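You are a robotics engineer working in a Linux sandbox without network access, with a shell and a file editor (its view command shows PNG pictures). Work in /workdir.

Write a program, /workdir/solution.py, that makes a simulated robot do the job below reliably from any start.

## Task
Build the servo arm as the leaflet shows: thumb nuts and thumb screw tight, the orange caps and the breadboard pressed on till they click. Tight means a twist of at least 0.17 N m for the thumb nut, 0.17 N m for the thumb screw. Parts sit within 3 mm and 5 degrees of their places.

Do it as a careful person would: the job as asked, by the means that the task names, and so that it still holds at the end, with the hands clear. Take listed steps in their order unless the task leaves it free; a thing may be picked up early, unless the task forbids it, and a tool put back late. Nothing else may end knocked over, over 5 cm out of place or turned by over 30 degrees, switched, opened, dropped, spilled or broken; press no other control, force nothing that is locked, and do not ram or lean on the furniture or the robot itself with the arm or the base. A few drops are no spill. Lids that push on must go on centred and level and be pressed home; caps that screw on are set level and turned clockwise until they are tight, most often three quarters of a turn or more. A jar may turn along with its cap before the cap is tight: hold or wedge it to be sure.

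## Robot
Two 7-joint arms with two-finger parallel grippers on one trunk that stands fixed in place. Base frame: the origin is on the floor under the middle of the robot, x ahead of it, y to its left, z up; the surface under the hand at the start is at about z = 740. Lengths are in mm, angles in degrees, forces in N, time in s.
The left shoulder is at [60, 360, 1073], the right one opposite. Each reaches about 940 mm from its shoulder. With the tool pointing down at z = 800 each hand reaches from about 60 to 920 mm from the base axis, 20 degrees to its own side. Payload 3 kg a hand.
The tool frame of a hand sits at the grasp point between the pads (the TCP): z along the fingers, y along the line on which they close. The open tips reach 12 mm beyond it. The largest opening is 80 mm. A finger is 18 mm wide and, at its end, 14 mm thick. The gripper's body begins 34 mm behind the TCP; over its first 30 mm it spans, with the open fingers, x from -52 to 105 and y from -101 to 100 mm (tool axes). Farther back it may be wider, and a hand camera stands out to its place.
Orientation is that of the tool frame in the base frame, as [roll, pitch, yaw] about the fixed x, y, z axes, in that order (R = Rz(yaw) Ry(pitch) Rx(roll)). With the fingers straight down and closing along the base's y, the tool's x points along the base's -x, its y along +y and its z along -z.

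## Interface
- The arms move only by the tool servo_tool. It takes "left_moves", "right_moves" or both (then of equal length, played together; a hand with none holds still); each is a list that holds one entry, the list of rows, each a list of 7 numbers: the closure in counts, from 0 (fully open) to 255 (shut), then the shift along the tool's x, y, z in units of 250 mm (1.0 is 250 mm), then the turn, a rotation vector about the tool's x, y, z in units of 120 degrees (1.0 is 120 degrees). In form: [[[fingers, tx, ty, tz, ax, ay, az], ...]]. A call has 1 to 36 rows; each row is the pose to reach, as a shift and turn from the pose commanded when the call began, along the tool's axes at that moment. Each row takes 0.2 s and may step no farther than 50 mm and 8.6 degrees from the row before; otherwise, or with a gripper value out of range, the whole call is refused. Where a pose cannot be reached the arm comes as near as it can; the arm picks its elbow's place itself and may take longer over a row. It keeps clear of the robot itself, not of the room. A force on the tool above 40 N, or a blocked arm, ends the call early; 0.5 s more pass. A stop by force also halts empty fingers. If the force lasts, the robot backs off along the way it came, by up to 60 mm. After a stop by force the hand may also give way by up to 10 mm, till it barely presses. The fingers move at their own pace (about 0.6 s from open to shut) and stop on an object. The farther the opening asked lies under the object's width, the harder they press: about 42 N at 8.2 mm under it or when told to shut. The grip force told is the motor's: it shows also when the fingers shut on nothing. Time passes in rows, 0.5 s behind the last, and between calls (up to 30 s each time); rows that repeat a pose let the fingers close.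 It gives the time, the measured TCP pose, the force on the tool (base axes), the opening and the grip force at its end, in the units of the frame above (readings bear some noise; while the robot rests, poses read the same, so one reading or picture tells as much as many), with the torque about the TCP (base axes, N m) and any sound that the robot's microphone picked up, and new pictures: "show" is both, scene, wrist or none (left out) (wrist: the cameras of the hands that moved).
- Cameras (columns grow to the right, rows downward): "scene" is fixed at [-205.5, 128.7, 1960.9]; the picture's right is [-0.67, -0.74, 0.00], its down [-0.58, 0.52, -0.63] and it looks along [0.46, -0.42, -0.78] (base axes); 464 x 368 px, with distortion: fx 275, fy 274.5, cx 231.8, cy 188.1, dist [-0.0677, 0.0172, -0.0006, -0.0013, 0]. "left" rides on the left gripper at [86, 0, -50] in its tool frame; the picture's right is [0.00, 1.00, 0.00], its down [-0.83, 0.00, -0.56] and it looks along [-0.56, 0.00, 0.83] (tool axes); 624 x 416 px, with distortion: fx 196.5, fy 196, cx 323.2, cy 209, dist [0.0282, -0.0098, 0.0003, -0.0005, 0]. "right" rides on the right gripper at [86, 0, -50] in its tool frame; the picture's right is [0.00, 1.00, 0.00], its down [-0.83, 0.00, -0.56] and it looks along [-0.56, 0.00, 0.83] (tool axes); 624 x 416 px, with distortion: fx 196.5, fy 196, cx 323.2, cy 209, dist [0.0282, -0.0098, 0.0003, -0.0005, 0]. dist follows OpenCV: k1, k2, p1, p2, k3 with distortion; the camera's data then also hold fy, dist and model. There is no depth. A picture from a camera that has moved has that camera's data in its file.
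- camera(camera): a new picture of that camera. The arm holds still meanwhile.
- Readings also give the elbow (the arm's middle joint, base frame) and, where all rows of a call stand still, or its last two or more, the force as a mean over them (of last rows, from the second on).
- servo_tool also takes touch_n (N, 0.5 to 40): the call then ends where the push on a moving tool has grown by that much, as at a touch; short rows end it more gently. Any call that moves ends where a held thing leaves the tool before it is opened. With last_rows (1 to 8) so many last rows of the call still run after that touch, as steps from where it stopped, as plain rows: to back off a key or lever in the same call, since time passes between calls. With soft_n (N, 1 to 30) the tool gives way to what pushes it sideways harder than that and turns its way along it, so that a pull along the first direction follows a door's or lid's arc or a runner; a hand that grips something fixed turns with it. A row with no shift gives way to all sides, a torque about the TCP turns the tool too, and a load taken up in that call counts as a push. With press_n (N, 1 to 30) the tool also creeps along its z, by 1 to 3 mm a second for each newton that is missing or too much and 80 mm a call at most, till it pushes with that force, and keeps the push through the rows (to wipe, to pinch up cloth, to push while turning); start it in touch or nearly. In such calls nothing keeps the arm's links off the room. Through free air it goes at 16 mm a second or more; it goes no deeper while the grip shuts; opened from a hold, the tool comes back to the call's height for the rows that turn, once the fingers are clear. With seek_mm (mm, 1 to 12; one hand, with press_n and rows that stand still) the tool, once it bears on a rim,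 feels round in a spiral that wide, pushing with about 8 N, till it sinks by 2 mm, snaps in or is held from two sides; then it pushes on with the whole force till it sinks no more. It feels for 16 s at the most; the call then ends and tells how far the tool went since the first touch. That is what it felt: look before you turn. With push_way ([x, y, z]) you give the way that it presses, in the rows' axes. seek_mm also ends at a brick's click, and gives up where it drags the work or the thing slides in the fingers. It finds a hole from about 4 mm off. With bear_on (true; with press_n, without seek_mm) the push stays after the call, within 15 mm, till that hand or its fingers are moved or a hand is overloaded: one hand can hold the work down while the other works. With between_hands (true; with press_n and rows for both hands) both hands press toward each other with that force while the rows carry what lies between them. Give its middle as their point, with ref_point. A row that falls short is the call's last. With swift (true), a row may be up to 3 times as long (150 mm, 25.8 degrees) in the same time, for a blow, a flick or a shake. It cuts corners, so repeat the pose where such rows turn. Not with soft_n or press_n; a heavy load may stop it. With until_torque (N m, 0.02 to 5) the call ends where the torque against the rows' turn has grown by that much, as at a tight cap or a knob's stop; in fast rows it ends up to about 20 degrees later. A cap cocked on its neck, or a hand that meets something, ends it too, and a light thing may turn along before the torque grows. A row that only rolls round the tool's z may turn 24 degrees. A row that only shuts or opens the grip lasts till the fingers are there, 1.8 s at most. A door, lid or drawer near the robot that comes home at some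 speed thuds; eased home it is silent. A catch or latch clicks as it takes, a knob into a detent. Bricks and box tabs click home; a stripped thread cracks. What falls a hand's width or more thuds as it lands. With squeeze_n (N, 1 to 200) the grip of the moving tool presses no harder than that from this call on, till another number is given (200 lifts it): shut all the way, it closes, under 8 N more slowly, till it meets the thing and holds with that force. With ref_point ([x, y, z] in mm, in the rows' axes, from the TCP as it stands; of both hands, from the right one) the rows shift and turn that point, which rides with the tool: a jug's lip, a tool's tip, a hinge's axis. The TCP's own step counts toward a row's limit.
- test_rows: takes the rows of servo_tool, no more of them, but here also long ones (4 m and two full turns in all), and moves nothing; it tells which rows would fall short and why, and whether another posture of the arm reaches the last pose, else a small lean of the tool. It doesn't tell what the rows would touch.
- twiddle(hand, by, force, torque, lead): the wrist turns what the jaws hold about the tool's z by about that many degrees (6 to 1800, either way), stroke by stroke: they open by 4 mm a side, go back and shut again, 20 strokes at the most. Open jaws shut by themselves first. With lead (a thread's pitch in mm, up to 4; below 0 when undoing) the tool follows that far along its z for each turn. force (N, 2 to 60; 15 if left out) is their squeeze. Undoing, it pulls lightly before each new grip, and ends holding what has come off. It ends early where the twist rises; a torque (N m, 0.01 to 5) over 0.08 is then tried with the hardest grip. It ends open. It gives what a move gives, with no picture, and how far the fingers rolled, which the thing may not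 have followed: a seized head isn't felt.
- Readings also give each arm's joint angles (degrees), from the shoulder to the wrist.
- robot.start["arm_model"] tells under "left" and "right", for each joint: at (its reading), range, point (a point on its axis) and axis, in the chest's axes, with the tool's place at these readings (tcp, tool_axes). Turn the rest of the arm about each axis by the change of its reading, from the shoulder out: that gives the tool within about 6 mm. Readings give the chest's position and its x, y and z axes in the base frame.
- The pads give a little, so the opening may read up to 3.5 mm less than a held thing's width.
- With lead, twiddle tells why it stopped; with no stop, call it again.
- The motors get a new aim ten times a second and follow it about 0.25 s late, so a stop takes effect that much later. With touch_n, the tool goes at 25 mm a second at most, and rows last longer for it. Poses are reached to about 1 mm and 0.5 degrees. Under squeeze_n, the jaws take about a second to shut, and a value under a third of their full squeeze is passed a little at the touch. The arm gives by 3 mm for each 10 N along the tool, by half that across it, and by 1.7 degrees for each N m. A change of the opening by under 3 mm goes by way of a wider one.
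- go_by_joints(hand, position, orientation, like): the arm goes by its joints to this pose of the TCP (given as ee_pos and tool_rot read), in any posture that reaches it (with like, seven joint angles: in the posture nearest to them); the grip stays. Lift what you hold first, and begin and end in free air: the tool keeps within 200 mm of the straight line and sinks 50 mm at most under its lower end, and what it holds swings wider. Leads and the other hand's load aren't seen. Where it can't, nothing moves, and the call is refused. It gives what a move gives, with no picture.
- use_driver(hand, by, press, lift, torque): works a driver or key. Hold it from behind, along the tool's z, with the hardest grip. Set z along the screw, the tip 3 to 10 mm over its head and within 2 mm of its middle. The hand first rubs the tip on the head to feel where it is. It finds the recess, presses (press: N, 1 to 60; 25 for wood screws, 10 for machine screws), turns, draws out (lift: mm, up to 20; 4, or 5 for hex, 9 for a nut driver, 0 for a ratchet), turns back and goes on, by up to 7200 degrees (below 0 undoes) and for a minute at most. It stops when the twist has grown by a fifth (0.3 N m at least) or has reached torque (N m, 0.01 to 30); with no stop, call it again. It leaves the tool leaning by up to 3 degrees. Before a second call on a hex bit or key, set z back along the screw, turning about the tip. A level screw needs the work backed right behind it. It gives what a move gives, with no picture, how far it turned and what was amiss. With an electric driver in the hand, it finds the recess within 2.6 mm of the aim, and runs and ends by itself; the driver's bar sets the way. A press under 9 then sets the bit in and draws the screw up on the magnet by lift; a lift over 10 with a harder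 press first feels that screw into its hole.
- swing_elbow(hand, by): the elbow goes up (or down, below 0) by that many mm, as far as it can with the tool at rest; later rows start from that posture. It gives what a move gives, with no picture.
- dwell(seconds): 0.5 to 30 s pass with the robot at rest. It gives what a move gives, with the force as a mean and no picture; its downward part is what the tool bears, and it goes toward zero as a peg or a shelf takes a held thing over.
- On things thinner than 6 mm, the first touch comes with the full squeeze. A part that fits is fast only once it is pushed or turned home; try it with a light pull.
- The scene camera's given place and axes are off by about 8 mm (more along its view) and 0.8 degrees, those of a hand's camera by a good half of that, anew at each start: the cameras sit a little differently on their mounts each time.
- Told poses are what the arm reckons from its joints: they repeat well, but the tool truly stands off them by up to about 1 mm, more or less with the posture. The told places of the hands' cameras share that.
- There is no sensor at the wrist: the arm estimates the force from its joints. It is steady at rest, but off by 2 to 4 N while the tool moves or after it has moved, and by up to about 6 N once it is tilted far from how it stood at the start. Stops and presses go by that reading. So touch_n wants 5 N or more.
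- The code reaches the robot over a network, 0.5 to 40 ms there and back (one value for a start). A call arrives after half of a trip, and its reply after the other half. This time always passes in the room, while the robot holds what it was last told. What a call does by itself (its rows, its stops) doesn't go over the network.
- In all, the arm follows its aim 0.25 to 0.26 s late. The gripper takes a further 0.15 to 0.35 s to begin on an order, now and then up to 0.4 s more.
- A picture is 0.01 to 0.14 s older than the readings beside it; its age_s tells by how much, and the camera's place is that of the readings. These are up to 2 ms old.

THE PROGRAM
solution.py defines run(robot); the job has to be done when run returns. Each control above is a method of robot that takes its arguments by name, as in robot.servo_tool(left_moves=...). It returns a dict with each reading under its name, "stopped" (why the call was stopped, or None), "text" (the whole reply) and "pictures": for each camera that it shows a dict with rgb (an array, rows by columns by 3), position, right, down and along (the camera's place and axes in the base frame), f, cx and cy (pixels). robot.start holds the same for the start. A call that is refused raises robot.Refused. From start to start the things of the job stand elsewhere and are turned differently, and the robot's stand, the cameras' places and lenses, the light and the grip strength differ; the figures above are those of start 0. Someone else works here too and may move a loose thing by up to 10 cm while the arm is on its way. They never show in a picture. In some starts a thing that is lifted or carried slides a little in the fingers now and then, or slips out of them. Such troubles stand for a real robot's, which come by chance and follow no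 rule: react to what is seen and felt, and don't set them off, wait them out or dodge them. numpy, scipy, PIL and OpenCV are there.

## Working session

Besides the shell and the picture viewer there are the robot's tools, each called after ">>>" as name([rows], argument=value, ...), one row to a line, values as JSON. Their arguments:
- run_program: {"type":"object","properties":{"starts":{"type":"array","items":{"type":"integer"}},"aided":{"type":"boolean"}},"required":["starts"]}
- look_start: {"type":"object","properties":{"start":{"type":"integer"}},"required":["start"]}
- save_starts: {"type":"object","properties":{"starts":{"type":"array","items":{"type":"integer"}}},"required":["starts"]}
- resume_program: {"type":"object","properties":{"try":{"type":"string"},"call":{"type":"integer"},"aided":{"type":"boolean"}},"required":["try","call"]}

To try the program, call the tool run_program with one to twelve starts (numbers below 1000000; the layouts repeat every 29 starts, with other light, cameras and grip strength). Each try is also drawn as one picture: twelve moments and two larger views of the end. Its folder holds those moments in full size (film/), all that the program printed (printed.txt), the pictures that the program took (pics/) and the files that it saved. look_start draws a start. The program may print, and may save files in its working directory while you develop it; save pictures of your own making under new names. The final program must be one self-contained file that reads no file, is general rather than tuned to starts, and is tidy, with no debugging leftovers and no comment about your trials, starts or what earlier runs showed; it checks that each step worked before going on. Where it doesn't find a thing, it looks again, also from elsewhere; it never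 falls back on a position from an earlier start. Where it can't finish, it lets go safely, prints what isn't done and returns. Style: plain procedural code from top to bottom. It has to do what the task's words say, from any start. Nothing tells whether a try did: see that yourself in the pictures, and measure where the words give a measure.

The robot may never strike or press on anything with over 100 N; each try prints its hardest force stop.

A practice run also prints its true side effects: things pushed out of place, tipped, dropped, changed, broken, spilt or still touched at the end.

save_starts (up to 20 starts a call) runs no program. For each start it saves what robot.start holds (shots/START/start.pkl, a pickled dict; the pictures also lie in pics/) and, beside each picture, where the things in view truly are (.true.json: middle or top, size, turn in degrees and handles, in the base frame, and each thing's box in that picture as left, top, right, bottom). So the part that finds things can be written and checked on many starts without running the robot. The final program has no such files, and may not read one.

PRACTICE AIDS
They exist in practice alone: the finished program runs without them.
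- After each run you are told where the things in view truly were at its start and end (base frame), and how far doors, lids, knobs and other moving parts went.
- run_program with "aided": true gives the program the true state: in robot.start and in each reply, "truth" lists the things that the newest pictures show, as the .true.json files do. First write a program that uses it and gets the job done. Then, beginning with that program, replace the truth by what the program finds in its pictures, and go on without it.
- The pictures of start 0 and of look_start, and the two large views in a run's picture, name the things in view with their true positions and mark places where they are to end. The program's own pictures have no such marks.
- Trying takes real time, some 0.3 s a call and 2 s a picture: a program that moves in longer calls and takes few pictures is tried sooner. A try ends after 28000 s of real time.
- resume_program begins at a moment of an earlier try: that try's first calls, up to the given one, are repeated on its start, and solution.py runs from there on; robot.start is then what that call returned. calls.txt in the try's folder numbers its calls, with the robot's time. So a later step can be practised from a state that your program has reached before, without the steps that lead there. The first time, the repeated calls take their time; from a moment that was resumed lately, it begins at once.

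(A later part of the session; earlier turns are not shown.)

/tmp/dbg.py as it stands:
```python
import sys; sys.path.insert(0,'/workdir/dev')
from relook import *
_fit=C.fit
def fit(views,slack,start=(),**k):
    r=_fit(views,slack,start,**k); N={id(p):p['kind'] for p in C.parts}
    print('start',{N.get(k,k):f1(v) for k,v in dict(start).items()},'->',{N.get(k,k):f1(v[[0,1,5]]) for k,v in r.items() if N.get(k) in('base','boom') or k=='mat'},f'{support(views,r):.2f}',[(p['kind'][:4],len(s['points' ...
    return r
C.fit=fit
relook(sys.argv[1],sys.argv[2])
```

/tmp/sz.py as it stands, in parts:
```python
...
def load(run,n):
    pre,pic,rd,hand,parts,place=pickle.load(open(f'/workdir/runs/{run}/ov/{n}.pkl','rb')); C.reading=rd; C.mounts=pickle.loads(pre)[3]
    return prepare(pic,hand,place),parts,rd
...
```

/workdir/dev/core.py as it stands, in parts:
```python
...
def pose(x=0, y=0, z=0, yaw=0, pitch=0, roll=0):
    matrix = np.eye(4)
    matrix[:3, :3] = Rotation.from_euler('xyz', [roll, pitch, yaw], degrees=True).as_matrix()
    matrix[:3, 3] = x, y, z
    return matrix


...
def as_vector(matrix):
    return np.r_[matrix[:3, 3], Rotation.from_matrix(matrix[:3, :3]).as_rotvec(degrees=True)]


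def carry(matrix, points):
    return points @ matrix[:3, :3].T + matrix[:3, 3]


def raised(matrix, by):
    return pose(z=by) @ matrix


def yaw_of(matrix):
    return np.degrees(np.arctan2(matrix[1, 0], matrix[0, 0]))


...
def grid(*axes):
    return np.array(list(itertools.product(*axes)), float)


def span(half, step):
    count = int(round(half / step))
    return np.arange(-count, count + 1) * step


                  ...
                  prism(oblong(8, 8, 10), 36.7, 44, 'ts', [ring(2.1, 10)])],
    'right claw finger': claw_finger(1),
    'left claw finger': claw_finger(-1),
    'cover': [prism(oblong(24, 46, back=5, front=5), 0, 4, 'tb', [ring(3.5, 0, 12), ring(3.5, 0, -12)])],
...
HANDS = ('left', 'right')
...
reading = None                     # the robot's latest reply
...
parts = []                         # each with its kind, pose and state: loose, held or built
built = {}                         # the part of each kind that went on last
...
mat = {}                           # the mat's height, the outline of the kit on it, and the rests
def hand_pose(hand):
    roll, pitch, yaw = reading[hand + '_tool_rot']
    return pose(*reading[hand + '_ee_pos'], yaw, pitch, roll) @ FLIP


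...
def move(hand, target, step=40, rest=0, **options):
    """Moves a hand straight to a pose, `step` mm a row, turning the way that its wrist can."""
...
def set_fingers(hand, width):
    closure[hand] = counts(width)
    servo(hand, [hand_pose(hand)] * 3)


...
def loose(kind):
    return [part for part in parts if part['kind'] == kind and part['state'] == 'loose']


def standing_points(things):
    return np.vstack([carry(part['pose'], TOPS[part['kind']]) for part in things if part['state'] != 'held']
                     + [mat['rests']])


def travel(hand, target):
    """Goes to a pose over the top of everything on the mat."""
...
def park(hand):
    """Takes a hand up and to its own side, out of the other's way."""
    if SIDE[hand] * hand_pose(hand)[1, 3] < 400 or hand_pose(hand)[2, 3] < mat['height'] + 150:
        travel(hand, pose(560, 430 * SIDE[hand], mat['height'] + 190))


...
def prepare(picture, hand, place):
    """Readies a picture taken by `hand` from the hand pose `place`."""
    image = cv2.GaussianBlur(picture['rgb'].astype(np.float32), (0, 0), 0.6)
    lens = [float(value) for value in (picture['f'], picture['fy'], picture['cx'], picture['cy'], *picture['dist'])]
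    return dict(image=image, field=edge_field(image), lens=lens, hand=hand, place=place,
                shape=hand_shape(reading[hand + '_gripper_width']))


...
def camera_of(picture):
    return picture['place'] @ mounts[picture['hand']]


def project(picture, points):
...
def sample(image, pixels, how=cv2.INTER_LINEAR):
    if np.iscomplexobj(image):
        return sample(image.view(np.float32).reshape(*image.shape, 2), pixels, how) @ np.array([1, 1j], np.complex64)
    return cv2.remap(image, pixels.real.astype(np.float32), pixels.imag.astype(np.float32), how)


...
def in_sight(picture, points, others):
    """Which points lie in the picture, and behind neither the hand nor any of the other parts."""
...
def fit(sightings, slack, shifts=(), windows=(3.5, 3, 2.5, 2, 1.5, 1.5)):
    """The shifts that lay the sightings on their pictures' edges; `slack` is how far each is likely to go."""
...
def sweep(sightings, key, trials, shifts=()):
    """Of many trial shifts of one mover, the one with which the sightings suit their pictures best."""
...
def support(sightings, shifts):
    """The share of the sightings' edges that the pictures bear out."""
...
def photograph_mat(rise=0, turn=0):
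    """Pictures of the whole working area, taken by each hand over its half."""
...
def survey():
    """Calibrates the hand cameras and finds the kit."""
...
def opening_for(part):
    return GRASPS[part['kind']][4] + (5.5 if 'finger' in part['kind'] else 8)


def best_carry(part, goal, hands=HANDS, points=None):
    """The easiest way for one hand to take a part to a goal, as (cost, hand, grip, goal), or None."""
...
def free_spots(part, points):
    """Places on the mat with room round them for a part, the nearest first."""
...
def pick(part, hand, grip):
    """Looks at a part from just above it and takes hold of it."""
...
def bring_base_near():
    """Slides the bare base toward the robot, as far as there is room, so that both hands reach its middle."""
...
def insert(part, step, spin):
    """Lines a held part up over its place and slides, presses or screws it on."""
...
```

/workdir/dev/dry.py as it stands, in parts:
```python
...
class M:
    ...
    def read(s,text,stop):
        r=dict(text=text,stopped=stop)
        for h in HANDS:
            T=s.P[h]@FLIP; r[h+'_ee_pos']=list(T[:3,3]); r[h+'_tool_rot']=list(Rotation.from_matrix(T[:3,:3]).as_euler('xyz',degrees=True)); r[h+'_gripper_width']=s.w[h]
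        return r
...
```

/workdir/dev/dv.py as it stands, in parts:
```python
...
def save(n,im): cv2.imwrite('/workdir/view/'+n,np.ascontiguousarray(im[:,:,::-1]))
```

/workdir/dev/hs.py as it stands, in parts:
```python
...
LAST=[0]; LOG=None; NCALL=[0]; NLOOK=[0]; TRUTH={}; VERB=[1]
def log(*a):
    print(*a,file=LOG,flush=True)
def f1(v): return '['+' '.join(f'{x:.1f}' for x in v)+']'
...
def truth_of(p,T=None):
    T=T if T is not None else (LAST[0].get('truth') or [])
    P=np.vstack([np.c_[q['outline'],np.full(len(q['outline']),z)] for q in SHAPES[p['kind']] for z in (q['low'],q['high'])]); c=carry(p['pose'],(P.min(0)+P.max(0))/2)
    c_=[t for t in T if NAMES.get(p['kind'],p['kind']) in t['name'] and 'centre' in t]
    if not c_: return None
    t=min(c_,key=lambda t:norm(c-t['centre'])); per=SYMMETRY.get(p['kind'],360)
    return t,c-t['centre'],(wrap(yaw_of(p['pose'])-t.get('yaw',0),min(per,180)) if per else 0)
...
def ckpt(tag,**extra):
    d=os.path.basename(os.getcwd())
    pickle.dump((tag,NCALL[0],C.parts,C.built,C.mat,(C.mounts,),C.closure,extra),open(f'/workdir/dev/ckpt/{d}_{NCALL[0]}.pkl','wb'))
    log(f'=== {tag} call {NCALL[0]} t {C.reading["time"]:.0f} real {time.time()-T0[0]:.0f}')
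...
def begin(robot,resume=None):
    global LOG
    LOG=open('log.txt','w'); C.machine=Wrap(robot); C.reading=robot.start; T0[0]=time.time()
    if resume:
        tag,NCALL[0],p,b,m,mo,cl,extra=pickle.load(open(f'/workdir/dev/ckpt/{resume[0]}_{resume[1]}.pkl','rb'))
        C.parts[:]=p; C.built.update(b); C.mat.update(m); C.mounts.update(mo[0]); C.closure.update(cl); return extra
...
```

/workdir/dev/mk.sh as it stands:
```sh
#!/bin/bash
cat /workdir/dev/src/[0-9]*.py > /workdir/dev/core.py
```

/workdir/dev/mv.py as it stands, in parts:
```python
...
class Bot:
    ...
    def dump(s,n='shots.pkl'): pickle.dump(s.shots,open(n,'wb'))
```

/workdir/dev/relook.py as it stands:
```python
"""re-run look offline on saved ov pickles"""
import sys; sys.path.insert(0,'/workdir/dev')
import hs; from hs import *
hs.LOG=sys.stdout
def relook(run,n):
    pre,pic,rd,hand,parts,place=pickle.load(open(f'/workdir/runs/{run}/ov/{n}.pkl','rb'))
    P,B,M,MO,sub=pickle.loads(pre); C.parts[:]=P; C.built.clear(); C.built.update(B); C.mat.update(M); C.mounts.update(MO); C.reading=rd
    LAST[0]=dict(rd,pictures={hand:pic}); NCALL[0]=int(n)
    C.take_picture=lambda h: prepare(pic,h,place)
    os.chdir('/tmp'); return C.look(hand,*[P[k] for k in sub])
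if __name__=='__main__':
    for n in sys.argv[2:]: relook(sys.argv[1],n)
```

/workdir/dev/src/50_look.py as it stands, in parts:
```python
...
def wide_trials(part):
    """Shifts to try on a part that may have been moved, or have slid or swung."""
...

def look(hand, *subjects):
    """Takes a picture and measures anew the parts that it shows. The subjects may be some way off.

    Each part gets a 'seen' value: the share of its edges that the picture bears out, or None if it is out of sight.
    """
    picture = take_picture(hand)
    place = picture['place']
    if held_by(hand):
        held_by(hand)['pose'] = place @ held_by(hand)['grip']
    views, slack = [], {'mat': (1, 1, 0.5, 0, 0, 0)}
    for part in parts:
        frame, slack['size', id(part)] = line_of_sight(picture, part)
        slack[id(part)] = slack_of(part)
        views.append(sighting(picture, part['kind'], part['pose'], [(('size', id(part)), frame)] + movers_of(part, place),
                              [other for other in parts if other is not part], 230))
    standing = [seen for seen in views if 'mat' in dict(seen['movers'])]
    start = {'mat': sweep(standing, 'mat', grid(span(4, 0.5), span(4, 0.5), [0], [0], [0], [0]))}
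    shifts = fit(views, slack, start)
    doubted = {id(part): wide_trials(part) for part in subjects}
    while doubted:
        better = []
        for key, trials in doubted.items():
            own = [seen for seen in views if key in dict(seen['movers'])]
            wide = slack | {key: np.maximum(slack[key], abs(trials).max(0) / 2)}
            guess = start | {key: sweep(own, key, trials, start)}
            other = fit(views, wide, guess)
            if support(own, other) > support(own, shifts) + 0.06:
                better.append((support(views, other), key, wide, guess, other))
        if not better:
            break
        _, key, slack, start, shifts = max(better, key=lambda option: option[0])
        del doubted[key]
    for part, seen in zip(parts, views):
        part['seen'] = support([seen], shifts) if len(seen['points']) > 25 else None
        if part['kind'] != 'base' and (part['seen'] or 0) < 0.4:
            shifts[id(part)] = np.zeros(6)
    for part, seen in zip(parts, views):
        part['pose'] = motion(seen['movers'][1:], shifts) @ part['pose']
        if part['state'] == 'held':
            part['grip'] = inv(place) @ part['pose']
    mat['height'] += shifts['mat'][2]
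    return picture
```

View /workdir/view/m.png

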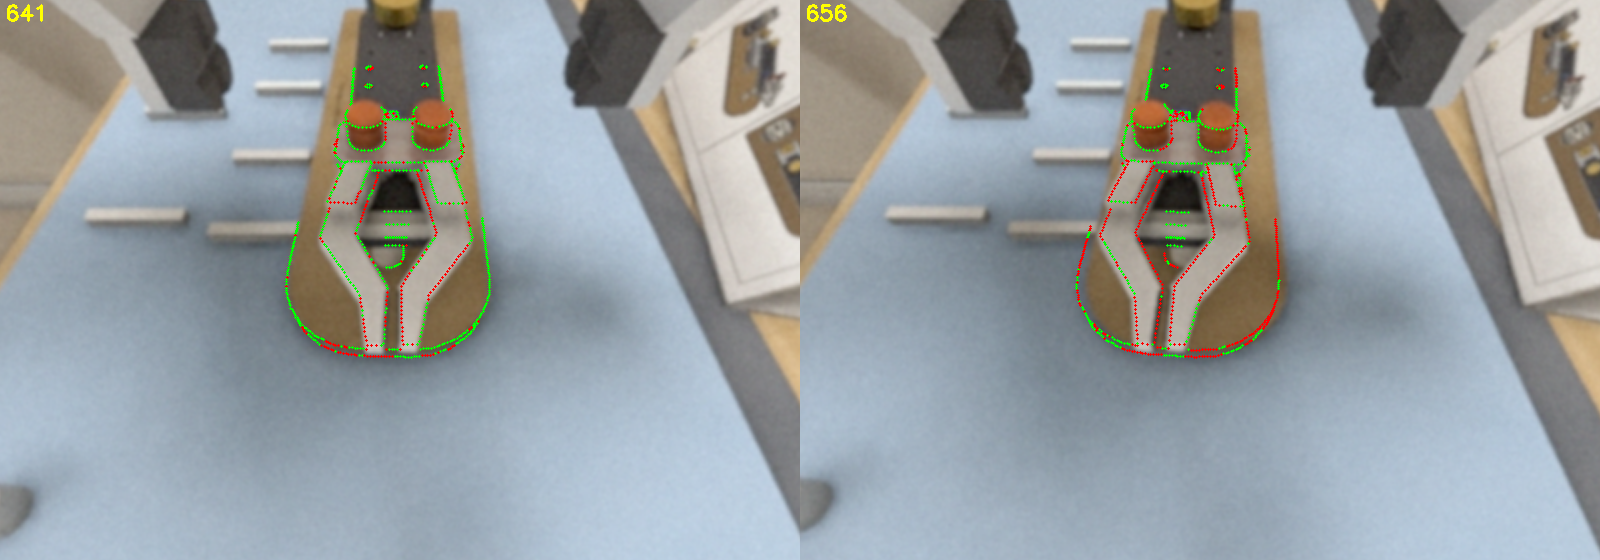

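```bash
cd /workdir && python3 - <<'E'
p='dev/src/50_look.py'; s=open(p).read()
old=s[s.index("    standing = [seen for seen in views if 'mat'"):s.index("    for part, seen in zip(parts, views):\n        part['seen']")]
new='''    shifts = best_shifts(views, slack, {id(part): wide_trials(part) for part in subjects})
'''
s=s.replace(old,new)
s=s.replace('''def look(hand, *subjects):''','''def best_shifts(views, slack, doubted):
    """Fits the views as they stand, and then tries whether some of the doubted movers have gone a wider way."""
    def standing_without(key):
        still = [seen for seen in views if 'mat' in dict(seen['movers']) and key not in dict(seen['movers'])]
        return start | {'mat': sweep(still, 'mat', grid(span(4, 0.5), span(4, 0.5), [0], [0], [0], [0]), start)}

    start = {}
    shifts = fit(views, slack, standing_without(None))
    while True:
        best = support(views, shifts), None
        for key in doubted.keys() - start.keys():
            own = [seen for seen in views if key in dict(seen['movers'])]
            wide = slack | {key: np.maximum(slack[key], abs(doubted[key]).max(0) / 2)}
            guess = standing_without(key)
            guess[key] = sweep(own, key, doubted[key], guess)
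            other = fit(views, wide, guess)
            if support(own, other) > support(own, shifts) + 0.06 and support(views, other) > best[0]:
                best = support(views, other), {key: guess[key]}, wide, other
        if not best[1]:
            return shifts
        start, slack, shifts = start | best[1], *best[2:]


def look(hand, *subjects):''')
open(p,'w').write(s)
E
bash dev/mk.sh; for a in "13 656" "14 612" "19 665" "20 638" "21 672"; do set -- $a; python3 dev/relook.py 029_start$1 $2 | sed -E 's/SUB //g; s/right claw finger/RF/g; s/left claw finger/LF/g' | cut -c1-330; done
cat > dev/regress.py <<'E'
"""re-run all looks of some runs; report where the result differs from the logged one"""
import sys; sys.path.insert(0,'/workdir/dev')
from relook import *
import io
for run in sys.argv[1:]:
    N=sorted(int(os.path.basename(f)[:-4]) for f in glob.glob(f'/workdir/runs/{run}/ov/*.pkl')); bad=0
    for n in N:
        old=pickle.load(open(f'/workdir/runs/{run}/ov/{n}.pkl','rb'))[4]
        hs.LOG=io.StringIO(); relook(run,n)
        d=[(norm(as_vector(inv(a['pose'])@b['pose'])[:3]),a['kind'],a.get('seen'),b.get('seen')) for a,b in zip(old,C.parts)]
        w=max(d,key=lambda x:x[0])
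        if w[0]>0.7: print(run,n,f'{w[0]:.1f}',w[1:],hs.LOG.getvalue()[:260].strip())
    print(run,len(N),'looks')
E
(python3 dev/regress.py 029_start11 029_start20 > /tmp/r1.txt &  python3 dev/regress.py 029_start23 026_start9 > /tmp/r2.txt; wait); cat /tmp/r1.txt /tmp/r2.txt | cut -c1-330
```

```text
  LOOK 656 dz0.25 mat749.5 base 0.31 d[-0.1 -0.0 -2.1]; boom 0.76 d[-0.1 -2.4 -2.3]; RF 0.55 d[-0.4 -5.6 -1.6]; LF 0.41 d[0.4 -5.8 -1.9]; cover:46; claw :39; cap:66; cap:68; T-base[-0.4 -1.1 0.6]-2; T-boom[0.1 -0.4 0.8]-0; T-right[1.6 -0.2 0.7]0; T-left [-0.0 -0.4 0.7]0 0.7s
  LOOK 612 dz0.24 mat750.2 base 0.33 d[0.7 -2.7 -0.1]; boom 0.34 d[0.6 -2.9 -0.1]; RF 0.41 d[0.6 -3.2 -0.1]; LF 0.27 d[0.6 -3.1 -0.1]; cover:49; claw :49; cap:26; cap:31; T-base[-3.0 -0.3 0.9]-1; T-boom[-0.6 -0.1 1.1]2; T-right[2.9 -0.1 0.9]1; T-left [1.5 1.1 0.9]1 0.5s
  LOOK 665 dz0.24 mat750.7 base 0.26 d[0.5 -0.1 -1.5]; boom 0.76 d[0.4 -2.0 -1.8]; RF 0.41 d[0.1 -4.3 -0.7]; LF 0.49 d[0.7 -3.4 0.3]; cover:60; claw :50; cap:59; cap:50; T-base[0.9 -0.9 1.1]-1; T-boom[0.5 -0.4 1.4]0; T-right[2.1 0.3 1.3]-0; T-left [1.0 0.7 1.2]1 0.8s
  LOOK 638 dz0.28 mat749.6 base 0.76 d[0.5 -0.2 0.1]; boom 0.84 d[0.4 -3.4 -2.6]; RF 0.76 d[-0.2 -5.8 0.3]; LF 0.64 d[0.8 -6.5 -1.0]; cover:58; cap:81; cap:83; T-base[-0.2 0.1 0.3]0; T-boom[0.6 0.6 0.5]-1; T-right[0.2 0.9 0.4]-0; T-left [-0.1 0.4 0.4]-0 0.8s
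  LOOK 672 dz0.32 mat749.7 base 0.74 d[0.2 0.4 -0.0]; boom 0.81 d[0.2 -3.2 -3.0]; RF 0.60 d[-0.3 -6.4 -0.5]; LF 0.64 d[0.8 -6.9 -1.4]; cover:54; claw :39; cap:75; cap:55; T-base[0.0 -0.0 0.1]-0; T-boom[-0.1 1.0 0.3]-0; T-right[0.4 1.9 0.1]-0; T-left [0.1 0.8 0.1]-0 0.7s
029_start11 87 looks
029_start20 638 4.5 ('glide post', None, None) LOOK 638 dz0.28 mat749.6 SUB base 0.76 d[0.5 -0.2 0.1]; SUB boom 0.84 d[0.4 -3.4 -2.6]; SUB right claw finger 0.76 d[-0.2 -5.8 0.3]; SUB left claw finger 0.64 d[0.8 -6.5 -1.0]; cover:58; cap:81; cap:83; T-base[-0.2 0.1 0.3]0; T-boom[0.6 0.6 0.5]-1; T-right[0
029_start20 651 3.6 ('counterweight', None, None) LOOK 651 dz-0.01 mat749.7 SUB base 0.30 d[-0.3 -2.7 -0.2]; SUB boom 0.38 d[-0.3 -2.9 -0.2]; SUB right claw finger 0.24 d[-0.5 -3.2 -0.2]; SUB left claw finger 0.20 d[-0.4 -3.2 -0.2]; cover:65; claw :41; cap:38; cap:47; T-base[-3.5 0.4 0.4]-2; T-boom[-0.1 0.8
029_start20 688 5.1 ('counterweight', None, None) LOOK 688 dz-0.08 mat749.9 SUB base 0.25 d[-0.2 -1.9 -0.0]; SUB boom 0.33 d[-0.3 -1.9 -0.0]; SUB right claw finger 0.51 d[-0.5 -1.8 0.2]; SUB left claw finger 0.22 d[-0.4 -1.9 -0.0]; cover:62; claw :47; cap:58; cap:47; T-base[-4.0 0.2 0.5]-3; T-boom[-0.8 0.7
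029_start20 92 looks
029_start23 80 looks
026_start9 500 2.4 ('pan servo', np.float64(0.6086956521739131), np.float64(0.3804347826086957)) LOOK 500 dz-0.31 mat749.4 SUB base 0.98 d[0.1 0.0 0.0]; mount:56; count:41; SUB pan servo 0.38 d[0.1 0.3 0.5]; HELD horn 0.51 d[0.0 0.1 0.0] r[0.2 0.0 -0.0]; thumb:55; clamp:48; thumb:81; T-base[-0.1 -0.2 -0.0]-0; T-pan s[-0.1 0.8 -0
026_start9 616 2.8 ('boom', np.float64(0.2638522427440633), np.float64(0.6952506596306068)) LOOK 616 dz-0.25 mat749.5 SUB base 0.67 d[0.6 -0.2 0.0]; SUB boom 0.70 d[0.4 2.6 2.2]; mount:30; count:78; count:45; pan s:24; SUB thumb screw 0.28 d[0.4 0.0 2.2]; thumb:77; glide:21; clamp:80; T-base[-0.5 0.5 0.0]-0; T-boom[-0.6 0.4 0.3]
026_start9 627 4.1 ('counterweight', None, None) LOOK 627 dz-0.06 mat749.6 SUB base 0.94 d[0.6 0.4 -0.3]; SUB boom 0.85 d[0.4 2.7 1.9]; HELD claw servo 0.53 d[-0.2 -0.0 -0.0] r[0.2 0.4 0.0]; thumb:51; T-base[-0.3 0.4 0.2]-0; T-boom[-0.3 0.5 0.5]0; T-claw [0.2 -0.0 0.7]-0 tilt1 1.4s
026_start9 747 10.5 ('cap', np.float64(0.5111111111111111), np.float64(0.5116279069767442)) LOOK 747 dz0.24 mat749.9 SUB base 0.82 d[-0.5 0.6 0.0]; SUB boom 0.74 d[-0.5 0.9 0.2]; mount:45; right:60; left :67; cover:80; claw :59; thumb:59; glide:77; cap:61; HELD cap 0.51 d[0.0 -0.0 -1.9] r[0.0 -0.1 -0.0]; clamp:95; T-base[0.1 0.2
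026_start9 761 0.8 ('cap', np.float64(0.37142857142857144), np.float64(0.47058823529411764)) LOOK 761 dz-0.29 mat749.7 SUB base 0.71 d[0.3 0.1 0.1]; SUB boom 0.80 d[0.3 0.1 0.1]; mount:76; pan s:82; right:71; left :77; cover:73; claw :73; thumb:60; thumb:80; glide:84; cap:55; HELD cap 0.47 d[0.0 -0.0 0.8] r[-0.0 -0.0 0.0]; clamp
026_start9 793 3.0 ('glide post', None, None) LOOK 793 dz-0.25 mat749.7 SUB base 0.81 d[0.1 0.7 -0.1]; SUB boom 0.68 d[0.0 -0.5 -1.1]; mount:47; right:62; left :80; cover:79; claw :60; thumb:63; cap:63; HELD cap 0.32 d[0.0 0.0 0.0] r[-0.0 0.0 -0.0]; clamp:95; T-base[-0.2 -0.1 0.3]0; T-boom[0.2 0.6 0.5]0
026_start9 795 1.6 ('cap', np.float64(0.5227272727272727), np.float64(0.17073170731707318)) LOOK 795 dz-0.05 mat750.0 SUB base 0.61 d[0.2 1.8 0.4]; SUB boom 0.78 d[0.1 1.1 -0.3]; mount:72; pan s:81; right:81; left :83; cover:79; claw :55; thumb:62; thumb:80; glide:68; cap:49; HELD cap 0.17 d[-0.0 -0.0 0.0] r[0.0 -0.0 0.0]; clamp
026_start9 105 looks
```

```bash
cd /workdir && sed -i 's/round(support(\[s\],r),2)/int(100*support([s],r))/' /tmp/dbg.py; python3 /tmp/dbg.py 029_start13 656 | cut -c1-380 | head -5;  python3 /tmp/dbg.py 029_start14 612 | cut -c1-380 | head -5
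```

```text
start {'mat': '[-4.0 0.0 0.0 0.0 0.0 0.0]'} -> {'mat': '[-3.3 0.0 0.0]', 'base': '[-0.0 0.4 -0.0]', 'boom': '[-0.0 0.0 -0.3]'} 0.41 [('base', 239, 29), ('boom', 106, 54), ('righ', 149, 29), ('left', 158, 33), ('cove', 86, 56), ('claw', 26, 38), ('cap', 48, 62), ('cap', 48, 58)]
start {'mat': '[0.0 0.0 0.0 0.0 0.0 0.0]', 'base': '[0.0 0.0 0.0 0.0 0.0 -2.5]'} -> {'mat': '[-0.0 0.0 0.0]', 'base': '[-0.1 -0.0 -2.1]', 'boom': '[-0.0 -0.0 -0.2]'} 0.57 [('base', 239, 31), ('boom', 106, 75), ('righ', 149, 66), ('left', 158, 53), ('cove', 86, 47), ('claw', 26, 45), ('cap', 48, 83), ('cap', 48, 84)]
start {'mat': '[0.0 -2.5 0.0 0.0 0.0 0.0]', 'boom': '[0.0 0.0 0.0 0.0 0.0 -2.3]'} -> {'mat': '[0.1 -2.2 0.0]', 'base': '[-0.2 0.0 -0.2]', 'boom': '[-0.1 0.0 -2.5]'} 0.48 [('base', 239, 58), ('boom', 106, 52), ('righ', 149, 50), ('left', 158, 56), ('cove', 86, 21), ('claw', 26, 19), ('cap', 48, 30), ('cap', 48, 20)]
start {'mat': '[-3.5 0.5 0.0 0.0 0.0 0.0]', 'right claw finger': '[0.0 0.0 0.0 0.0 0.0 -3.8]'} -> {'mat': '[-2.7 0.2 -0.0]', 'base': '[0.1 0.4 -0.2]', 'boom': '[-0.0 0.0 -0.5]'} 0.48 [('base', 239, 29), ('boom', 106, 57), ('righ', 149, 65), ('left', 158, 28), ('cove', 86, 51), ('claw', 26, 45), ('cap', 48, 71), ('cap', 48, 73)]
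start {'mat': '[-4.0 0.0 0.0 0.0 0.0 0.0]', 'left claw finger': '[0.0 0.0 0.0 0.0 0.0 -3.0]'} -> {'mat': '[-3.4 0.0 0.0]', 'base': '[-0.0 0.3 0.0]', 'boom': '[-0.0 0.0 -0.4]'} 0.44 [('base', 239, 27), ('boom', 106, 44), ('righ', 149, 25), ('left', 158, 52), ('cove', 86, 54), ('claw', 26, 45), ('cap', 48, 69), ('cap', 48, 69)]
start {'mat': '[-4.0 -0.5 0.0 0.0 0.0 0.0]'} -> {'mat': '[-3.2 -0.6 -0.0]', 'base': '[0.0 0.4 -0.1]', 'boom': '[-0.1 0.0 -0.4]'} 0.60 [('base', 188, 32), ('boom', 107, 33), ('righ', 164, 69), ('left', 166, 71), ('cove', 100, 67), ('claw', 40, 51), ('cap', 49, 83), ('cap', 49, 83)]
start {'mat': '[0.0 0.0 0.0 0.0 0.0 0.0]', 'base': '[0.0 -1.5 0.0 0.0 0.0 -1.5]'} -> {'mat': '[0.1 -0.0 -0.0]', 'base': '[0.4 -0.4 -1.7]', 'boom': '[-0.0 -0.0 -0.2]'} 0.65 [('base', 188, 33), ('boom', 107, 76), ('righ', 164, 69), ('left', 166, 71), ('cove', 100, 65), ('claw', 40, 48), ('cap', 49, 81), ('cap', 49, 81)]
start {'mat': '[-0.5 -3.5 0.0 0.0 0.0 0.0]', 'boom': '[0.0 0.0 0.0 0.0 0.0 -1.6]'} -> {'mat': '[-0.3 -3.0 0.0]', 'base': '[-0.3 0.1 0.2]', 'boom': '[-0.0 -0.0 -2.0]'} 0.48 [('base', 188, 60), ('boom', 107, 33), ('righ', 164, 45), ('left', 166, 56), ('cove', 100, 34), ('claw', 40, 28), ('cap', 49, 44), ('cap', 49, 27)]
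start {'mat': '[-4.0 -0.5 0.0 0.0 0.0 0.0]', 'right claw finger': '[0.0 0.0 0.0 0.0 0.0 -1.5]'} -> {'mat': '[-3.2 -0.6 -0.0]', 'base': '[0.0 0.4 -0.2]', 'boom': '[-0.1 0.0 -0.4]'} 0.60 [('base', 188, 32), ('boom', 107, 33), ('righ', 164, 69), ('left', 166, 71), ('cove', 100, 68), ('claw', 40, 51), ('cap', 49, 83), ('cap', 49, 83)]
start {'mat': '[-4.0 -0.5 0.0 0.0 0.0 0.0]', 'left claw finger': '[0.0 0.0 0.0 0.0 0.0 -1.5]'} -> {'mat': '[-3.2 -0.6 -0.0]', 'base': '[0.0 0.4 -0.2]', 'boom': '[-0.1 0.0 -0.4]'} 0.60 [('base', 188, 32), ('boom', 107, 33), ('righ', 164, 69), ('left', 166, 70), ('cove', 100, 67), ('claw', 40, 51), ('cap', 49, 83), ('cap', 49, 83)]
```

```bash
cd /workdir && python3 - <<'E'
p='dev/src/50_look.py'; s=open(p).read()
old=s[s.index("def best_shifts("):s.index("def look(hand")]
new='''def best_shifts(views, slack, doubted):
    """Fits the views as they stand, and then tries whether the mat or the doubted movers have gone a wider way."""
    doubted = doubted | {'mat': grid(span(4, 0.5), span(4, 0.5), [0], [0], [0], [0])}
    start, shifts = {}, fit(views, slack)
    while True:
        options = []
        for key in doubted.keys() - start.keys():
            own = [seen for seen in views if key in dict(seen['movers'])]
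            wide = slack | {key: np.maximum(slack[key], abs(doubted[key]).max(0) / 2)}
            guess = start | {key: sweep(own, key, doubted[key], start)}
            other = fit(views, wide, guess)
            if support(own, other) > support(own, shifts) + (0.01 if key == 'mat' else 0.06):
                options.append((support(views, other), guess, wide, other))
        merit, *best = max(options, key=lambda option: option[0], default=[0])
        if merit <= support(views, shifts):
            return shifts
        start, slack, shifts = best


'''
s=s.replace(old,new); open(p,'w').write(s)
E
bash dev/mk.sh; for a in "13 656" "14 612" "19 665" "20 638" "21 672"; do set -- $a; python3 dev/relook.py 029_start$1 $2 | sed -E 's/SUB //g; s/right claw finger/RF/g; s/left claw finger/LF/g' | cut -c1-330; done
cat > dev/regress.py <<'E'
"""re-run all looks of some runs; report where the result differs from the logged one"""
import sys; sys.path.insert(0,'/workdir/dev')
from relook import *
import io
for run in sys.argv[1:]:
    N=sorted(int(os.path.basename(f)[:-4]) for f in glob.glob(f'/workdir/runs/{run}/ov/*.pkl')); bad=0; S=[]
    for n in N:
        pre,_,_,_,old,_=pickle.load(open(f'/workdir/runs/{run}/ov/{n}.pkl','rb')); sub=pickle.loads(pre)[4]
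        hs.LOG=io.StringIO(); relook(run,n)
        d=[(norm(as_vector(inv(a['pose'])@b['pose'])[:3]),a['kind'],round(float(a.get('seen') or 0),2),round(float(b.get('seen') or 0),2),[f1(r[1]) for r in (truth_of(a),truth_of(b)) if r]) for a,b in ((old[k],C.parts[k]) for k in sub)]
        w=max(d,key=lambda x:x[0]); S.append(np.mean([x[3]-x[2] for x in d]))
        if w[0]>0.6: print(run,n,f'{w[0]:.1f}',*w[1:])
    print(run,len(N),'looks, mean gain',round(np.mean(S),3))
E
(python3 dev/regress.py 029_start11 029_start19 026_start13 > /tmp/r1.txt &  python3 dev/regress.py 029_start23 029_start15 026_start10 > /tmp/r2.txt; wait); cat /tmp/r1.txt /tmp/r2.txt | cut -c1-200
```

```text
  LOOK 656 dz0.12 mat749.4 base 0.70 d[-0.5 -0.1 0.0]; boom 0.71 d[-0.5 -3.0 -2.5]; RF 0.66 d[-0.8 -6.4 -1.8]; LF 0.56 d[0.1 -6.6 -2.1]; cover:53; claw :42; cap:85; cap:83; T-base[-0.4 -0.7 0.5]-0; T-boom[-0.5 -0.0 0.7]-1; T-right[0.8 0.2 0.6]0; T-left [-0.8 -0.0 0.5]-0 0.8s
  LOOK 612 dz0.06 mat750.0 base 0.79 d[0.2 0.0 0.1]; boom 0.77 d[0.2 -2.5 -2.1]; RF 0.71 d[-0.2 -5.0 -0.8]; LF 0.72 d[0.6 -4.8 -0.5]; cover:69; claw :47; cap:81; cap:78; T-base[-0.2 0.1 0.7]-0; T-boom[-0.2 0.3 0.9]-0; T-right[1.0 0.6 0.7]0; T-left [-0.2 1.1 0.7]0 0.8s
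  LOOK 665 dz0.12 mat750.5 base 0.74 d[0.1 -0.0 0.0]; boom 0.76 d[0.1 -2.5 -2.1]; RF 0.80 d[-0.3 -5.2 -1.0]; LF 0.81 d[0.5 -4.3 0.0]; cover:73; claw :47; cap:85; cap:85; T-base[1.0 -0.6 1.0]0; T-boom[0.1 -0.1 1.3]-0; T-right[1.2 0.6 1.2]-1; T-left [0.1 0.9 1.1]1 1.0s
  LOOK 638 dz0.25 mat749.6 base 0.76 d[0.4 -0.2 0.1]; boom 0.84 d[0.3 -3.4 -2.6]; RF 0.75 d[-0.3 -5.8 0.3]; LF 0.65 d[0.8 -6.5 -1.0]; cover:57; cap:83; cap:85; T-base[-0.2 0.2 0.3]0; T-boom[0.6 0.7 0.5]-1; T-right[0.2 1.0 0.4]-0; T-left [-0.1 0.5 0.3]-0 0.7s
  LOOK 672 dz0.33 mat749.7 base 0.74 d[0.3 0.1 0.1]; boom 0.79 d[0.2 -3.3 -2.9]; RF 0.60 d[-0.3 -6.4 -0.5]; LF 0.64 d[0.8 -6.9 -1.4]; cover:54; claw :39; cap:75; cap:55; T-base[-0.2 -0.0 0.1]-0; T-boom[-0.2 1.0 0.3]-0; T-right[0.5 1.8 0.1]-0; T-left [0.2 0.8 0.1]-0 0.7s
029_start11 425 0.7 base 0.0 0.0 ['[-1.1 -0.0 0.2]', '[-0.5 0.2 0.3]']
029_start11 87 looks, mean gain -0.0
029_start19 427 0.9 horn 0.0 0.0 ['[0.7 -0.9 1.4]', '[0.8 0.0 1.5]']
029_start19 665 0.9 right claw finger 0.51 0.8 ['[2.0 0.3 1.3]', '[1.2 0.6 1.2]']
029_start19 680 1.7 base 0.26 0.79 ['[-0.7 -1.1 1.1]', '[0.9 -0.9 1.0]']
029_start19 693 0.8 base 0.28 0.35 ['[-0.7 -0.6 1.3]', '[0.0 -0.9 1.4]']
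029_start19 708 0.7 right claw finger 0.64 0.57 ['[1.1 0.4 1.6]', '[1.8 0.5 1.6]']
029_start19 92 looks, mean gain 0.002
026_start13 397 2.5 pan servo 0.64 0.56 ['[-0.2 -2.6 -0.6]', '[0.0 -0.1 -0.7]']
026_start13 540 1.0 base 0.64 0.71 ['[0.5 -0.6 -0.6]', '[-0.4 -0.5 -0.6]']
026_start13 639 8.4 cap 0.5 0.43 []
026_start13 689 8.7 cap 0.57 0.29 []
026_start13 691 1.0 cap 0.51 0.41 []
026_start13 702 1.7 boom 0.57 0.47 ['[2.4 0.6 -3.5]', '[2.5 -1.1 -3.3]']
026_start13 796 8.9 cap 0.5 0.38 []
026_start13 801 0.7 cap 0.4 0.59 []
026_start13 811 0.6 cap 0.37 0.53 []
026_start13 817 2.4 boom 0.49 0.53 ['[2.2 0.6 -4.6]', '[2.4 3.0 -5.1]']
026_start13 828 2.5 base 0.43 0.46 ['[-3.4 -0.9 0.4]', '[-1.0 -1.0 -0.0]']
026_start13 860 1.7 right claw finger 0.2 0.69 ['[2.6 -0.3 0.8]', '[1.0 0.3 0.6]']
026_start13 112 looks, mean gain 0.001
029_start23 80 looks, mean gain 0.001
029_start15 466 2.2 base 0.33 0.34 ['[-0.3 5.7 -19.9]', '[-0.8 3.6 -19.6]']
029_start15 58 looks, mean gain 0.001
026_start10 441 2.3 pan servo 0.62 0.42 ['[-0.6 -1.9 0.3]', '[-0.1 0.3 0.3]']
026_start10 541 1.3 boom 0.74 0.75 ['[-1.3 0.4 0.4]', '[-0.0 0.4 0.4]']
026_start10 643 0.8 cap 0.58 0.51 []
026_start10 656 0.7 cap 0.8 0.84 []
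026_start10 666 1.7 cap 0.57 0.36 []
026_start10 678 0.7 cap 0.88 0.84 []
026_start10 719 1.3 left claw finger 0.24 0.64 ['[1.3 0.8 0.9]', '[-0.0 0.7 0.8]']
026_start10 730 1.2 base 0.75 0.76 ['[-1.2 -0.0 0.9]', '[0.1 -0.1 0.9]']
026_start10 745 2.0 left claw finger 0.42 0.4 ['[0.6 0.5 1.1]', '[2.5 0.5 1.1]']
026_start10 98 looks, mean gain 0.0
```

```bash
cd /workdir && cat dev/dv.py | head -30; cat > dev/mess.py <<'E'
"""drop parts in awkward ways and photograph them"""
from hs import *
import hs
def fall(kind,where,lean=0,height=40,n=0,turn=0):
    part=loose(kind)[n]; ch=best_carry(part,part['pose'])
    if not ch or not C.pick(part,*ch[1:3]): log('NOPICK',kind); return
    hand=ch[1]; xy=where(part); yaw=yaw_of(hand_pose(hand))
    H=pose(0,0,0,yaw+turn,lean); P=H@part['grip']
    H[:3,3]=np.r_[xy,C.mat['height']+height]-P[:3,3]
    try:
        C.travel(hand,raised(H,25)); C.move(hand,H,step=10,rest=1)
    except C.Dropped: pass
    part.update(state='loose',pose=pose(*xy,C.mat['height']+9,yaw_of(P))); part['fell']=True
    C.set_fingers(hand,min(80,opening_for(part)+12)); C.move(hand,raised(hand_pose(hand),40),step=15)
    log('FELL',kind,f1(xy),NCALL[0])
def mess(robot):
    begin(robot); C.survey(); C.bring_base_near()
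    rng=np.random.default_rng(int(abs(robot.start['pictures']['left']['rgb'].astype(int).sum())%100000))
    B=C.built['base']['pose']; r=lambda a:rng.uniform(-a,a)
    on=lambda x,y:(lambda p:carry(B,np.array([x+r(4),y+r(3),0]))[:2])
    by=lambda x,y:(lambda p:p['pose'][:2,3]+(x+r(3),y+r(3)))
    def free(p):
        pts=standing_points(C.parts); s=[q for q in free_spots(dict(p,kind='counterweight'),pts) if q[1,3]*p['pose'][1,3]>0 and q[0,3]<800]
        return s[rng.integers(min(len(s),6))][:2,3] if s else p['pose'][:2,3]+(-45,0)
    fall('thumb screw',by(-28,0),0,60)
    fall('glide post',by(5,0),30,14)
    fall('sleeve',on(-90,-52),0,50)
    fall('sleeve',by(-35,0),42,18,n=-1 if not loose('sleeve')[-1].get('fell') else 0)
    fall('clamp',by(0,-30),0,40,turn=r(15))
    fall('cover',by(16,14),0,50,turn=r(20))
    fall('counterweight',on(-160,20),0,30)
    fall('cap',on(70,-25),0,60)
    fall('thumb nut',on(-25,-53),0,60)
    fall('horn',on(100,-55),0,50)
    fall('claw servo',by(0,0),30,25)
    fall('right claw finger',on(150,0),0,45)
    fall('breadboard',by(10,45),0,70)
    ckpt('mess',k=0)
    pics=[]; raw=[]
    _tp=C.take_picture
    def tp(h):
        p=_tp(h); raw.append((LAST[0]['pictures'][h],h,p['place'])); return p
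    C.take_picture=tp
    for rise,turn in ((0,0),(25,25),(-10,-25)): C.photograph_mat(rise,turn)
    pickle.dump((raw,C.parts,C.built,C.mat,C.mounts,{k:v for k,v in C.reading.items() if k!='pictures'},[t for v in TRUTH.values() for t in v[-12:]]),open('mess.pkl','wb'))
    ckpt('photographed',k=0)
    for h in HANDS: C.park(h)
E
cat > solution.py <<'E'
import sys
sys.path.insert(0,'/workdir/dev')
from mess import *
def run(robot):
    mess(robot)
E
python3 - <<'E'
import pickle,glob
d=pickle.load(open(sorted(glob.glob('/workdir/runs/029_start11/ov/*.pkl'))[3],'rb')); print(d[2]['truth'][0])
E
```

```text
import sys; sys.path.insert(0,'/workdir/dev')
import core as C, numpy as np, cv2, pickle
from core import *
np.set_printoptions(precision=2,suppress=True,linewidth=200)
FLIP=np.diag([-1.,1,-1,1])
def load_survey(s,run='009'):
    S=pickle.load(open(f'/workdir/runs/{run}_start{s}/shots.pkl','rb')); C.reading={'left_gripper_width':80,'right_gripper_width':80}; C.mounts={}; P=[]; T={}
    for p in S:
        H=np.eye(4); H[:3,:3]=p['R']; H[:3,3]=p['tcp']; H=H@FLIP
        cam=np.eye(4); cam[:3,:3]=np.array([p['right'],p['down'],p['along']]).T; cam[:3,3]=p['position']
        C.mounts.setdefault(p['cam'],inv(H)@cam); q=prepare(p,p['cam'],H); q['tag']=p['tag']; P.append(q)
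        for t in p['truth'] or []: T[(t['name'],round(t['centre'][0]/20),round(t['centre'][1]/20))]=t
    return P,list(T.values())
def overlay(pic,sights,shifts,s=3,crop=None,gain=1.0):
    im=cv2.resize(np.clip(255*(pic['image']/255*gain)**0.75,0,255).astype(np.uint8),None,fx=s,fy=s,interpolation=cv2.INTER_CUBIC)
    for seen in sights:
        if seen['picture'] is not pic or len(seen['points'])<5: continue
        _,px,n,_=outline_in_picture(seen,shifts); d,st=nearest_edges(pic,px,n,1.5)
        for p,dd,ss in zip(px,d,st): cv2.circle(im,(int((p.real+.5)*s),int((p.imag+.5)*s)),1,(0,255,0) if abs(dd)<.8 and ss>4 else (255,0,0),-1)
    if crop: x0,y0,x1,y1=crop; im=im[y0*s:y1*s,x0*s:x1*s]
    return im[::-1,::-1]
def save(n,im): cv2.imwrite('/workdir/view/'+n,np.ascontiguousarray(im[:,:,::-1]))
{'name': 'fibreboard arm base', 'centre': [770.0, -20.0, 778.0], 'size': [330.0, 104.0, 58.0], 'yaw': -90.0, 'tilt': 0, 'foot_top_z': [749.0, 807.0]}
```

>>> run_program(starts=[12,17,25], aided=true)

```text
start 12: the program ran to its end; ended at 445 s after 299 calls; force stops 0; side effects: none; picture: runs/030_start12/film.png
truly, at the start (base frame, mm): fibreboard arm base middle [790.0, -25.0, 778.0], turned -90.0 degrees; counterweight middle [762.0, 201.0, 759.0], turned -90.0 degrees; spacer sleeve middle [620.0, 197.0, 761.0], turned -90.0 degrees; counterweight middle [848.0, 205.0, 759.0], turned -90.0 degrees; spacer sleeve middle [688.0, 250.0, 761.0], turned -90.0 degrees; black servo mount middle [690.0, 60.0, 759.0], turned -90.0 degrees; pan servo middle [689.0, 175.0, 771.0], turned -98.0 degrees; silver servo clamp middle [690.0, -80.0, 761.0], turned -90.0 degrees; glide post middle [765.0, 267.0, 775.0], turned -90.0 degrees; servo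 horn middle [620.0, -183.0, 757.0], turned -70.0 degrees; arm boom middle [620.0, -44.0, 772.0], turned -90.0 degrees; claw servo middle [687.0, -185.0, 764.0], turned -80.0 degrees; left claw finger middle [828.0, -270.0, 756.0], turned -90.0 degrees; right claw finger middle [767.0, -270.0, 756.0], turned -90.0 degrees; claw cover middle [695.0, -303.0, 759.0], turned -90.0 degrees; thumb nut middle [618.0, 90.0, 756.0], turned -90.0 degrees
truly, at the end (base frame, mm): fibreboard arm base middle [769.0, -20.0, 778.0], turned -91.0 degrees; counterweight middle [762.0, 201.0, 759.0], turned -90.0 degrees; spacer sleeve middle [720.0, 68.0, 770.0], turned -92.0 degrees; counterweight middle [796.0, 149.0, 767.0], turned -90.0 degrees; black servo mount middle [690.0, 60.0, 759.0], turned -90.0 degrees; pan servo middle [689.0, 174.0, 771.0], turned -96.0 degrees; silver servo clamp middle [690.0, -113.0, 758.0], turned -85.0 degrees; glide post middle [763.0, 266.0, 775.0], turned -96.0 degrees; servo horn middle [760.0, -114.0, 766.0], turned -104.0 degrees; arm boom middle [620.0, -44.0, 772.0], turned -90.0 degrees; claw servo middle [688.0, -183.0, 764.0], turned -80.0 degrees; left claw finger middle [828.0, -270.0, 756.0], turned -90.0 degrees; right claw finger middle [758.0, -173.0, 765.0], turned -70.0 degrees; claw cover middle [710.0, -292.0, 759.0], turned -105.0 degrees; thumb nut middle [712.0, 1.0, 765.0], turned -93.0 degrees; controller breadboard middle [625.0, 261.0, 763.0], turned -82.0 degrees

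start 17: the program ran to its end; ended at 487 s after 326 calls; force stops 0; side effects: none; picture: runs/030_start17/film.png
truly, at the start (base frame, mm): fibreboard arm base middle [791.0, -32.0, 778.0], turned -91.0 degrees; counterweight middle [766.0, 194.0, 759.0], turned -91.0 degrees; spacer sleeve middle [624.0, 192.0, 761.0], turned -91.0 degrees; counterweight middle [852.0, 197.0, 759.0], turned -91.0 degrees; spacer sleeve middle [693.0, 244.0, 761.0], turned -91.0 degrees; black servo mount middle [692.0, 54.0, 759.0], turned -91.0 degrees; pan servo middle [693.0, 169.0, 771.0], turned -99.0 degrees; silver servo clamp middle [691.0, -86.0, 761.0], turned -91.0 degrees; glide post middle [770.0, 260.0, 775.0], turned -91.0 degrees; servo horn middle [619.0, -188.0, 757.0], turned -71.0 degrees; arm boom middle [621.0, -49.0, 772.0], turned -91.0 degrees; claw servo middle [686.0, -191.0, 764.0], turned -81.0 degrees; left claw finger middle [827.0, -277.0, 756.0], turned -91.0 degrees; right claw finger middle [766.0, -276.0, 756.0], turned -91.0 degrees; claw cover middle [693.0, -309.0, 759.0], turned -91.0 degrees; thumb nut middle [621.0, 85.0, 756.0], turned -91.0 degrees
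truly, at the end (base frame, mm): fibreboard arm base middle [771.0, -20.0, 778.0], turned -91.0 degrees; counterweight middle [790.0, 138.0, 768.0], turned -91.0 degrees; counterweight middle [852.0, 197.0, 759.0], turned -91.0 degrees; spacer sleeve middle [720.0, 71.0, 770.0], turned -90.0 degrees; black servo mount middle [692.0, 54.0, 759.0], turned -91.0 degrees; pan servo middle [693.0, 169.0, 771.0], turned -99.0 degrees; silver servo clamp middle [691.0, -114.0, 759.0], turned -103.0 degrees; glide post middle [843.0, 268.0, 757.0], turned -142.0 degrees; servo horn middle [720.0, -118.0, 769.0], turned -70.0 degrees; arm boom middle [621.0, -49.0, 772.0], turned -91.0 degrees; claw servo middle [686.0, -193.0, 764.0], turned -80.0 degrees; left claw finger middle [827.0, -277.0, 756.0], turned -91.0 degrees; right claw finger middle [759.0, -171.0, 765.0], turned -72.0 degrees; claw cover middle [709.0, -296.0, 759.0], turned -108.0 degrees; thumb nut middle [721.0, 2.0, 765.0], turned -91.0 degrees; controller breadboard middle [641.0, 299.0, 763.0], turned -83.0 degrees

start 25: the program ran to its end; ended at 442 s after 292 calls; force stops 0; side effects: none; picture: runs/030_start25/film.png
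truly, at the start (base frame, mm): fibreboard arm base middle [790.0, -25.0, 778.0], turned -90.0 degrees; counterweight middle [762.0, 201.0, 759.0], turned -90.0 degrees; spacer sleeve middle [620.0, 197.0, 761.0], turned -90.0 degrees; counterweight middle [848.0, 205.0, 759.0], turned -90.0 degrees; spacer sleeve middle [688.0, 250.0, 761.0], turned -90.0 degrees; black servo mount middle [690.0, 60.0, 759.0], turned -90.0 degrees; pan servo middle [689.0, 175.0, 771.0], turned -98.0 degrees; silver servo clamp middle [690.0, -80.0, 761.0], turned -90.0 degrees; glide post middle [765.0, 267.0, 775.0], turned -90.0 degrees; servo horn middle [620.0, -183.0, 757.0], turned -70.0 degrees; arm boom middle [620.0, -44.0, 772.0], turned -90.0 degrees; claw servo middle [687.0, -185.0, 764.0], turned -80.0 degrees; left claw finger middle [828.0, -270.0, 756.0], turned -90.0 degrees; right claw finger middle [767.0, -270.0, 756.0], turned -90.0 degrees; claw cover middle [695.0, -303.0, 759.0], turned -90.0 degrees; thumb nut middle [618.0, 90.0, 756.0], turned -90.0 degrees
truly, at the end (base frame, mm): fibreboard arm base middle [769.0, -20.0, 778.0], turned -90.0 degrees; counterweight middle [762.0, 201.0, 759.0], turned -90.0 degrees; spacer sleeve middle [712.0, 69.0, 769.0], turned -90.0 degrees; counterweight middle [790.0, 137.0, 768.0], turned -90.0 degrees; black servo mount middle [690.0, 60.0, 759.0], turned -90.0 degrees; pan servo middle [689.0, 175.0, 771.0], turned -98.0 degrees; silver servo clamp middle [687.0, -111.0, 758.0], turned -75.0 degrees; glide post middle [784.0, 238.0, 757.0], turned -154.0 degrees; servo horn middle [720.0, -122.0, 766.0], turned -72.0 degrees; arm boom middle [620.0, -44.0, 772.0], turned -90.0 degrees; claw servo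 middle [686.0, -181.0, 764.0], turned -81.0 degrees; left claw finger middle [828.0, -270.0, 756.0], turned -90.0 degrees; right claw finger middle [761.0, -170.0, 765.0], turned -69.0 degrees; claw cover middle [714.0, -290.0, 758.0], turned -79.0 degrees; thumb nut middle [719.0, 7.0, 765.0], turned -90.0 degrees; controller breadboard middle [625.0, 261.0, 763.0], turned -82.0 degrees
```

```bash
cd /workdir; grep -h 'NOPICK\|DROPPED' runs/030*/log.txt; cat > dev/messview.py <<'E'
import sys; sys.path.insert(0,'/workdir/dev')
from dv import *
def load(run):
    raw,parts,built,mat,mounts,rd,T=pickle.load(open(f'/workdir/runs/{run}/mess.pkl','rb'))
    C.parts[:]=parts; C.built.clear(); C.built.update(built); C.mat.update(mat); C.mounts.update(mounts); C.reading=dict(rd,left_gripper_width=80,right_gripper_width=80)
    return [prepare(*r) for r in raw],T
def ortho(P,z,area):
    xs,ys=np.meshgrid(*area); pts=np.dstack([xs,ys,np.full(xs.shape,z)]).astype(np.float32); tot=0; W=1e-9
    for p in P:
        away=camera_of(p)[:3,3]-pts; w=(away[...,2]*200/norm(away,axis=2)**2)**14
        w=w*cv2.resize(in_sight(p,cv2.resize(pts,None,fx=.1,fy=.1).reshape(-1,3),()).reshape(cv2.resize(pts,None,fx=.1,fy=.1).shape[:2]).astype(np.float32),xs.shape[::-1])
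        tot=tot+w[...,None]*sample(p['image'],project(p,pts)); W=W+w
    return (tot/W[...,None]).transpose(1,0,2)[::-1,::-1]
if __name__=='__main__':
    I=[]
    for run in sys.argv[1:]:
        P,T=load(run); I.append(ortho(P,C.mat['height']+10,(np.arange(560,880,.7),np.arange(-360,360,.7))))
    save('m.png',np.clip(np.vstack(I)*1.1,0,255).astype(np.uint8))
E
python3 dev/messview.py 030_start12 030_start17 030_start25
```

```text
  DROPPED glide post 64 hand at [764.1 266.6 865.0] rows 4 to [764.7 266.0 865.3] t 117.9
NOPICK breadboard
NOPICK cap
NOPICK breadboard
```

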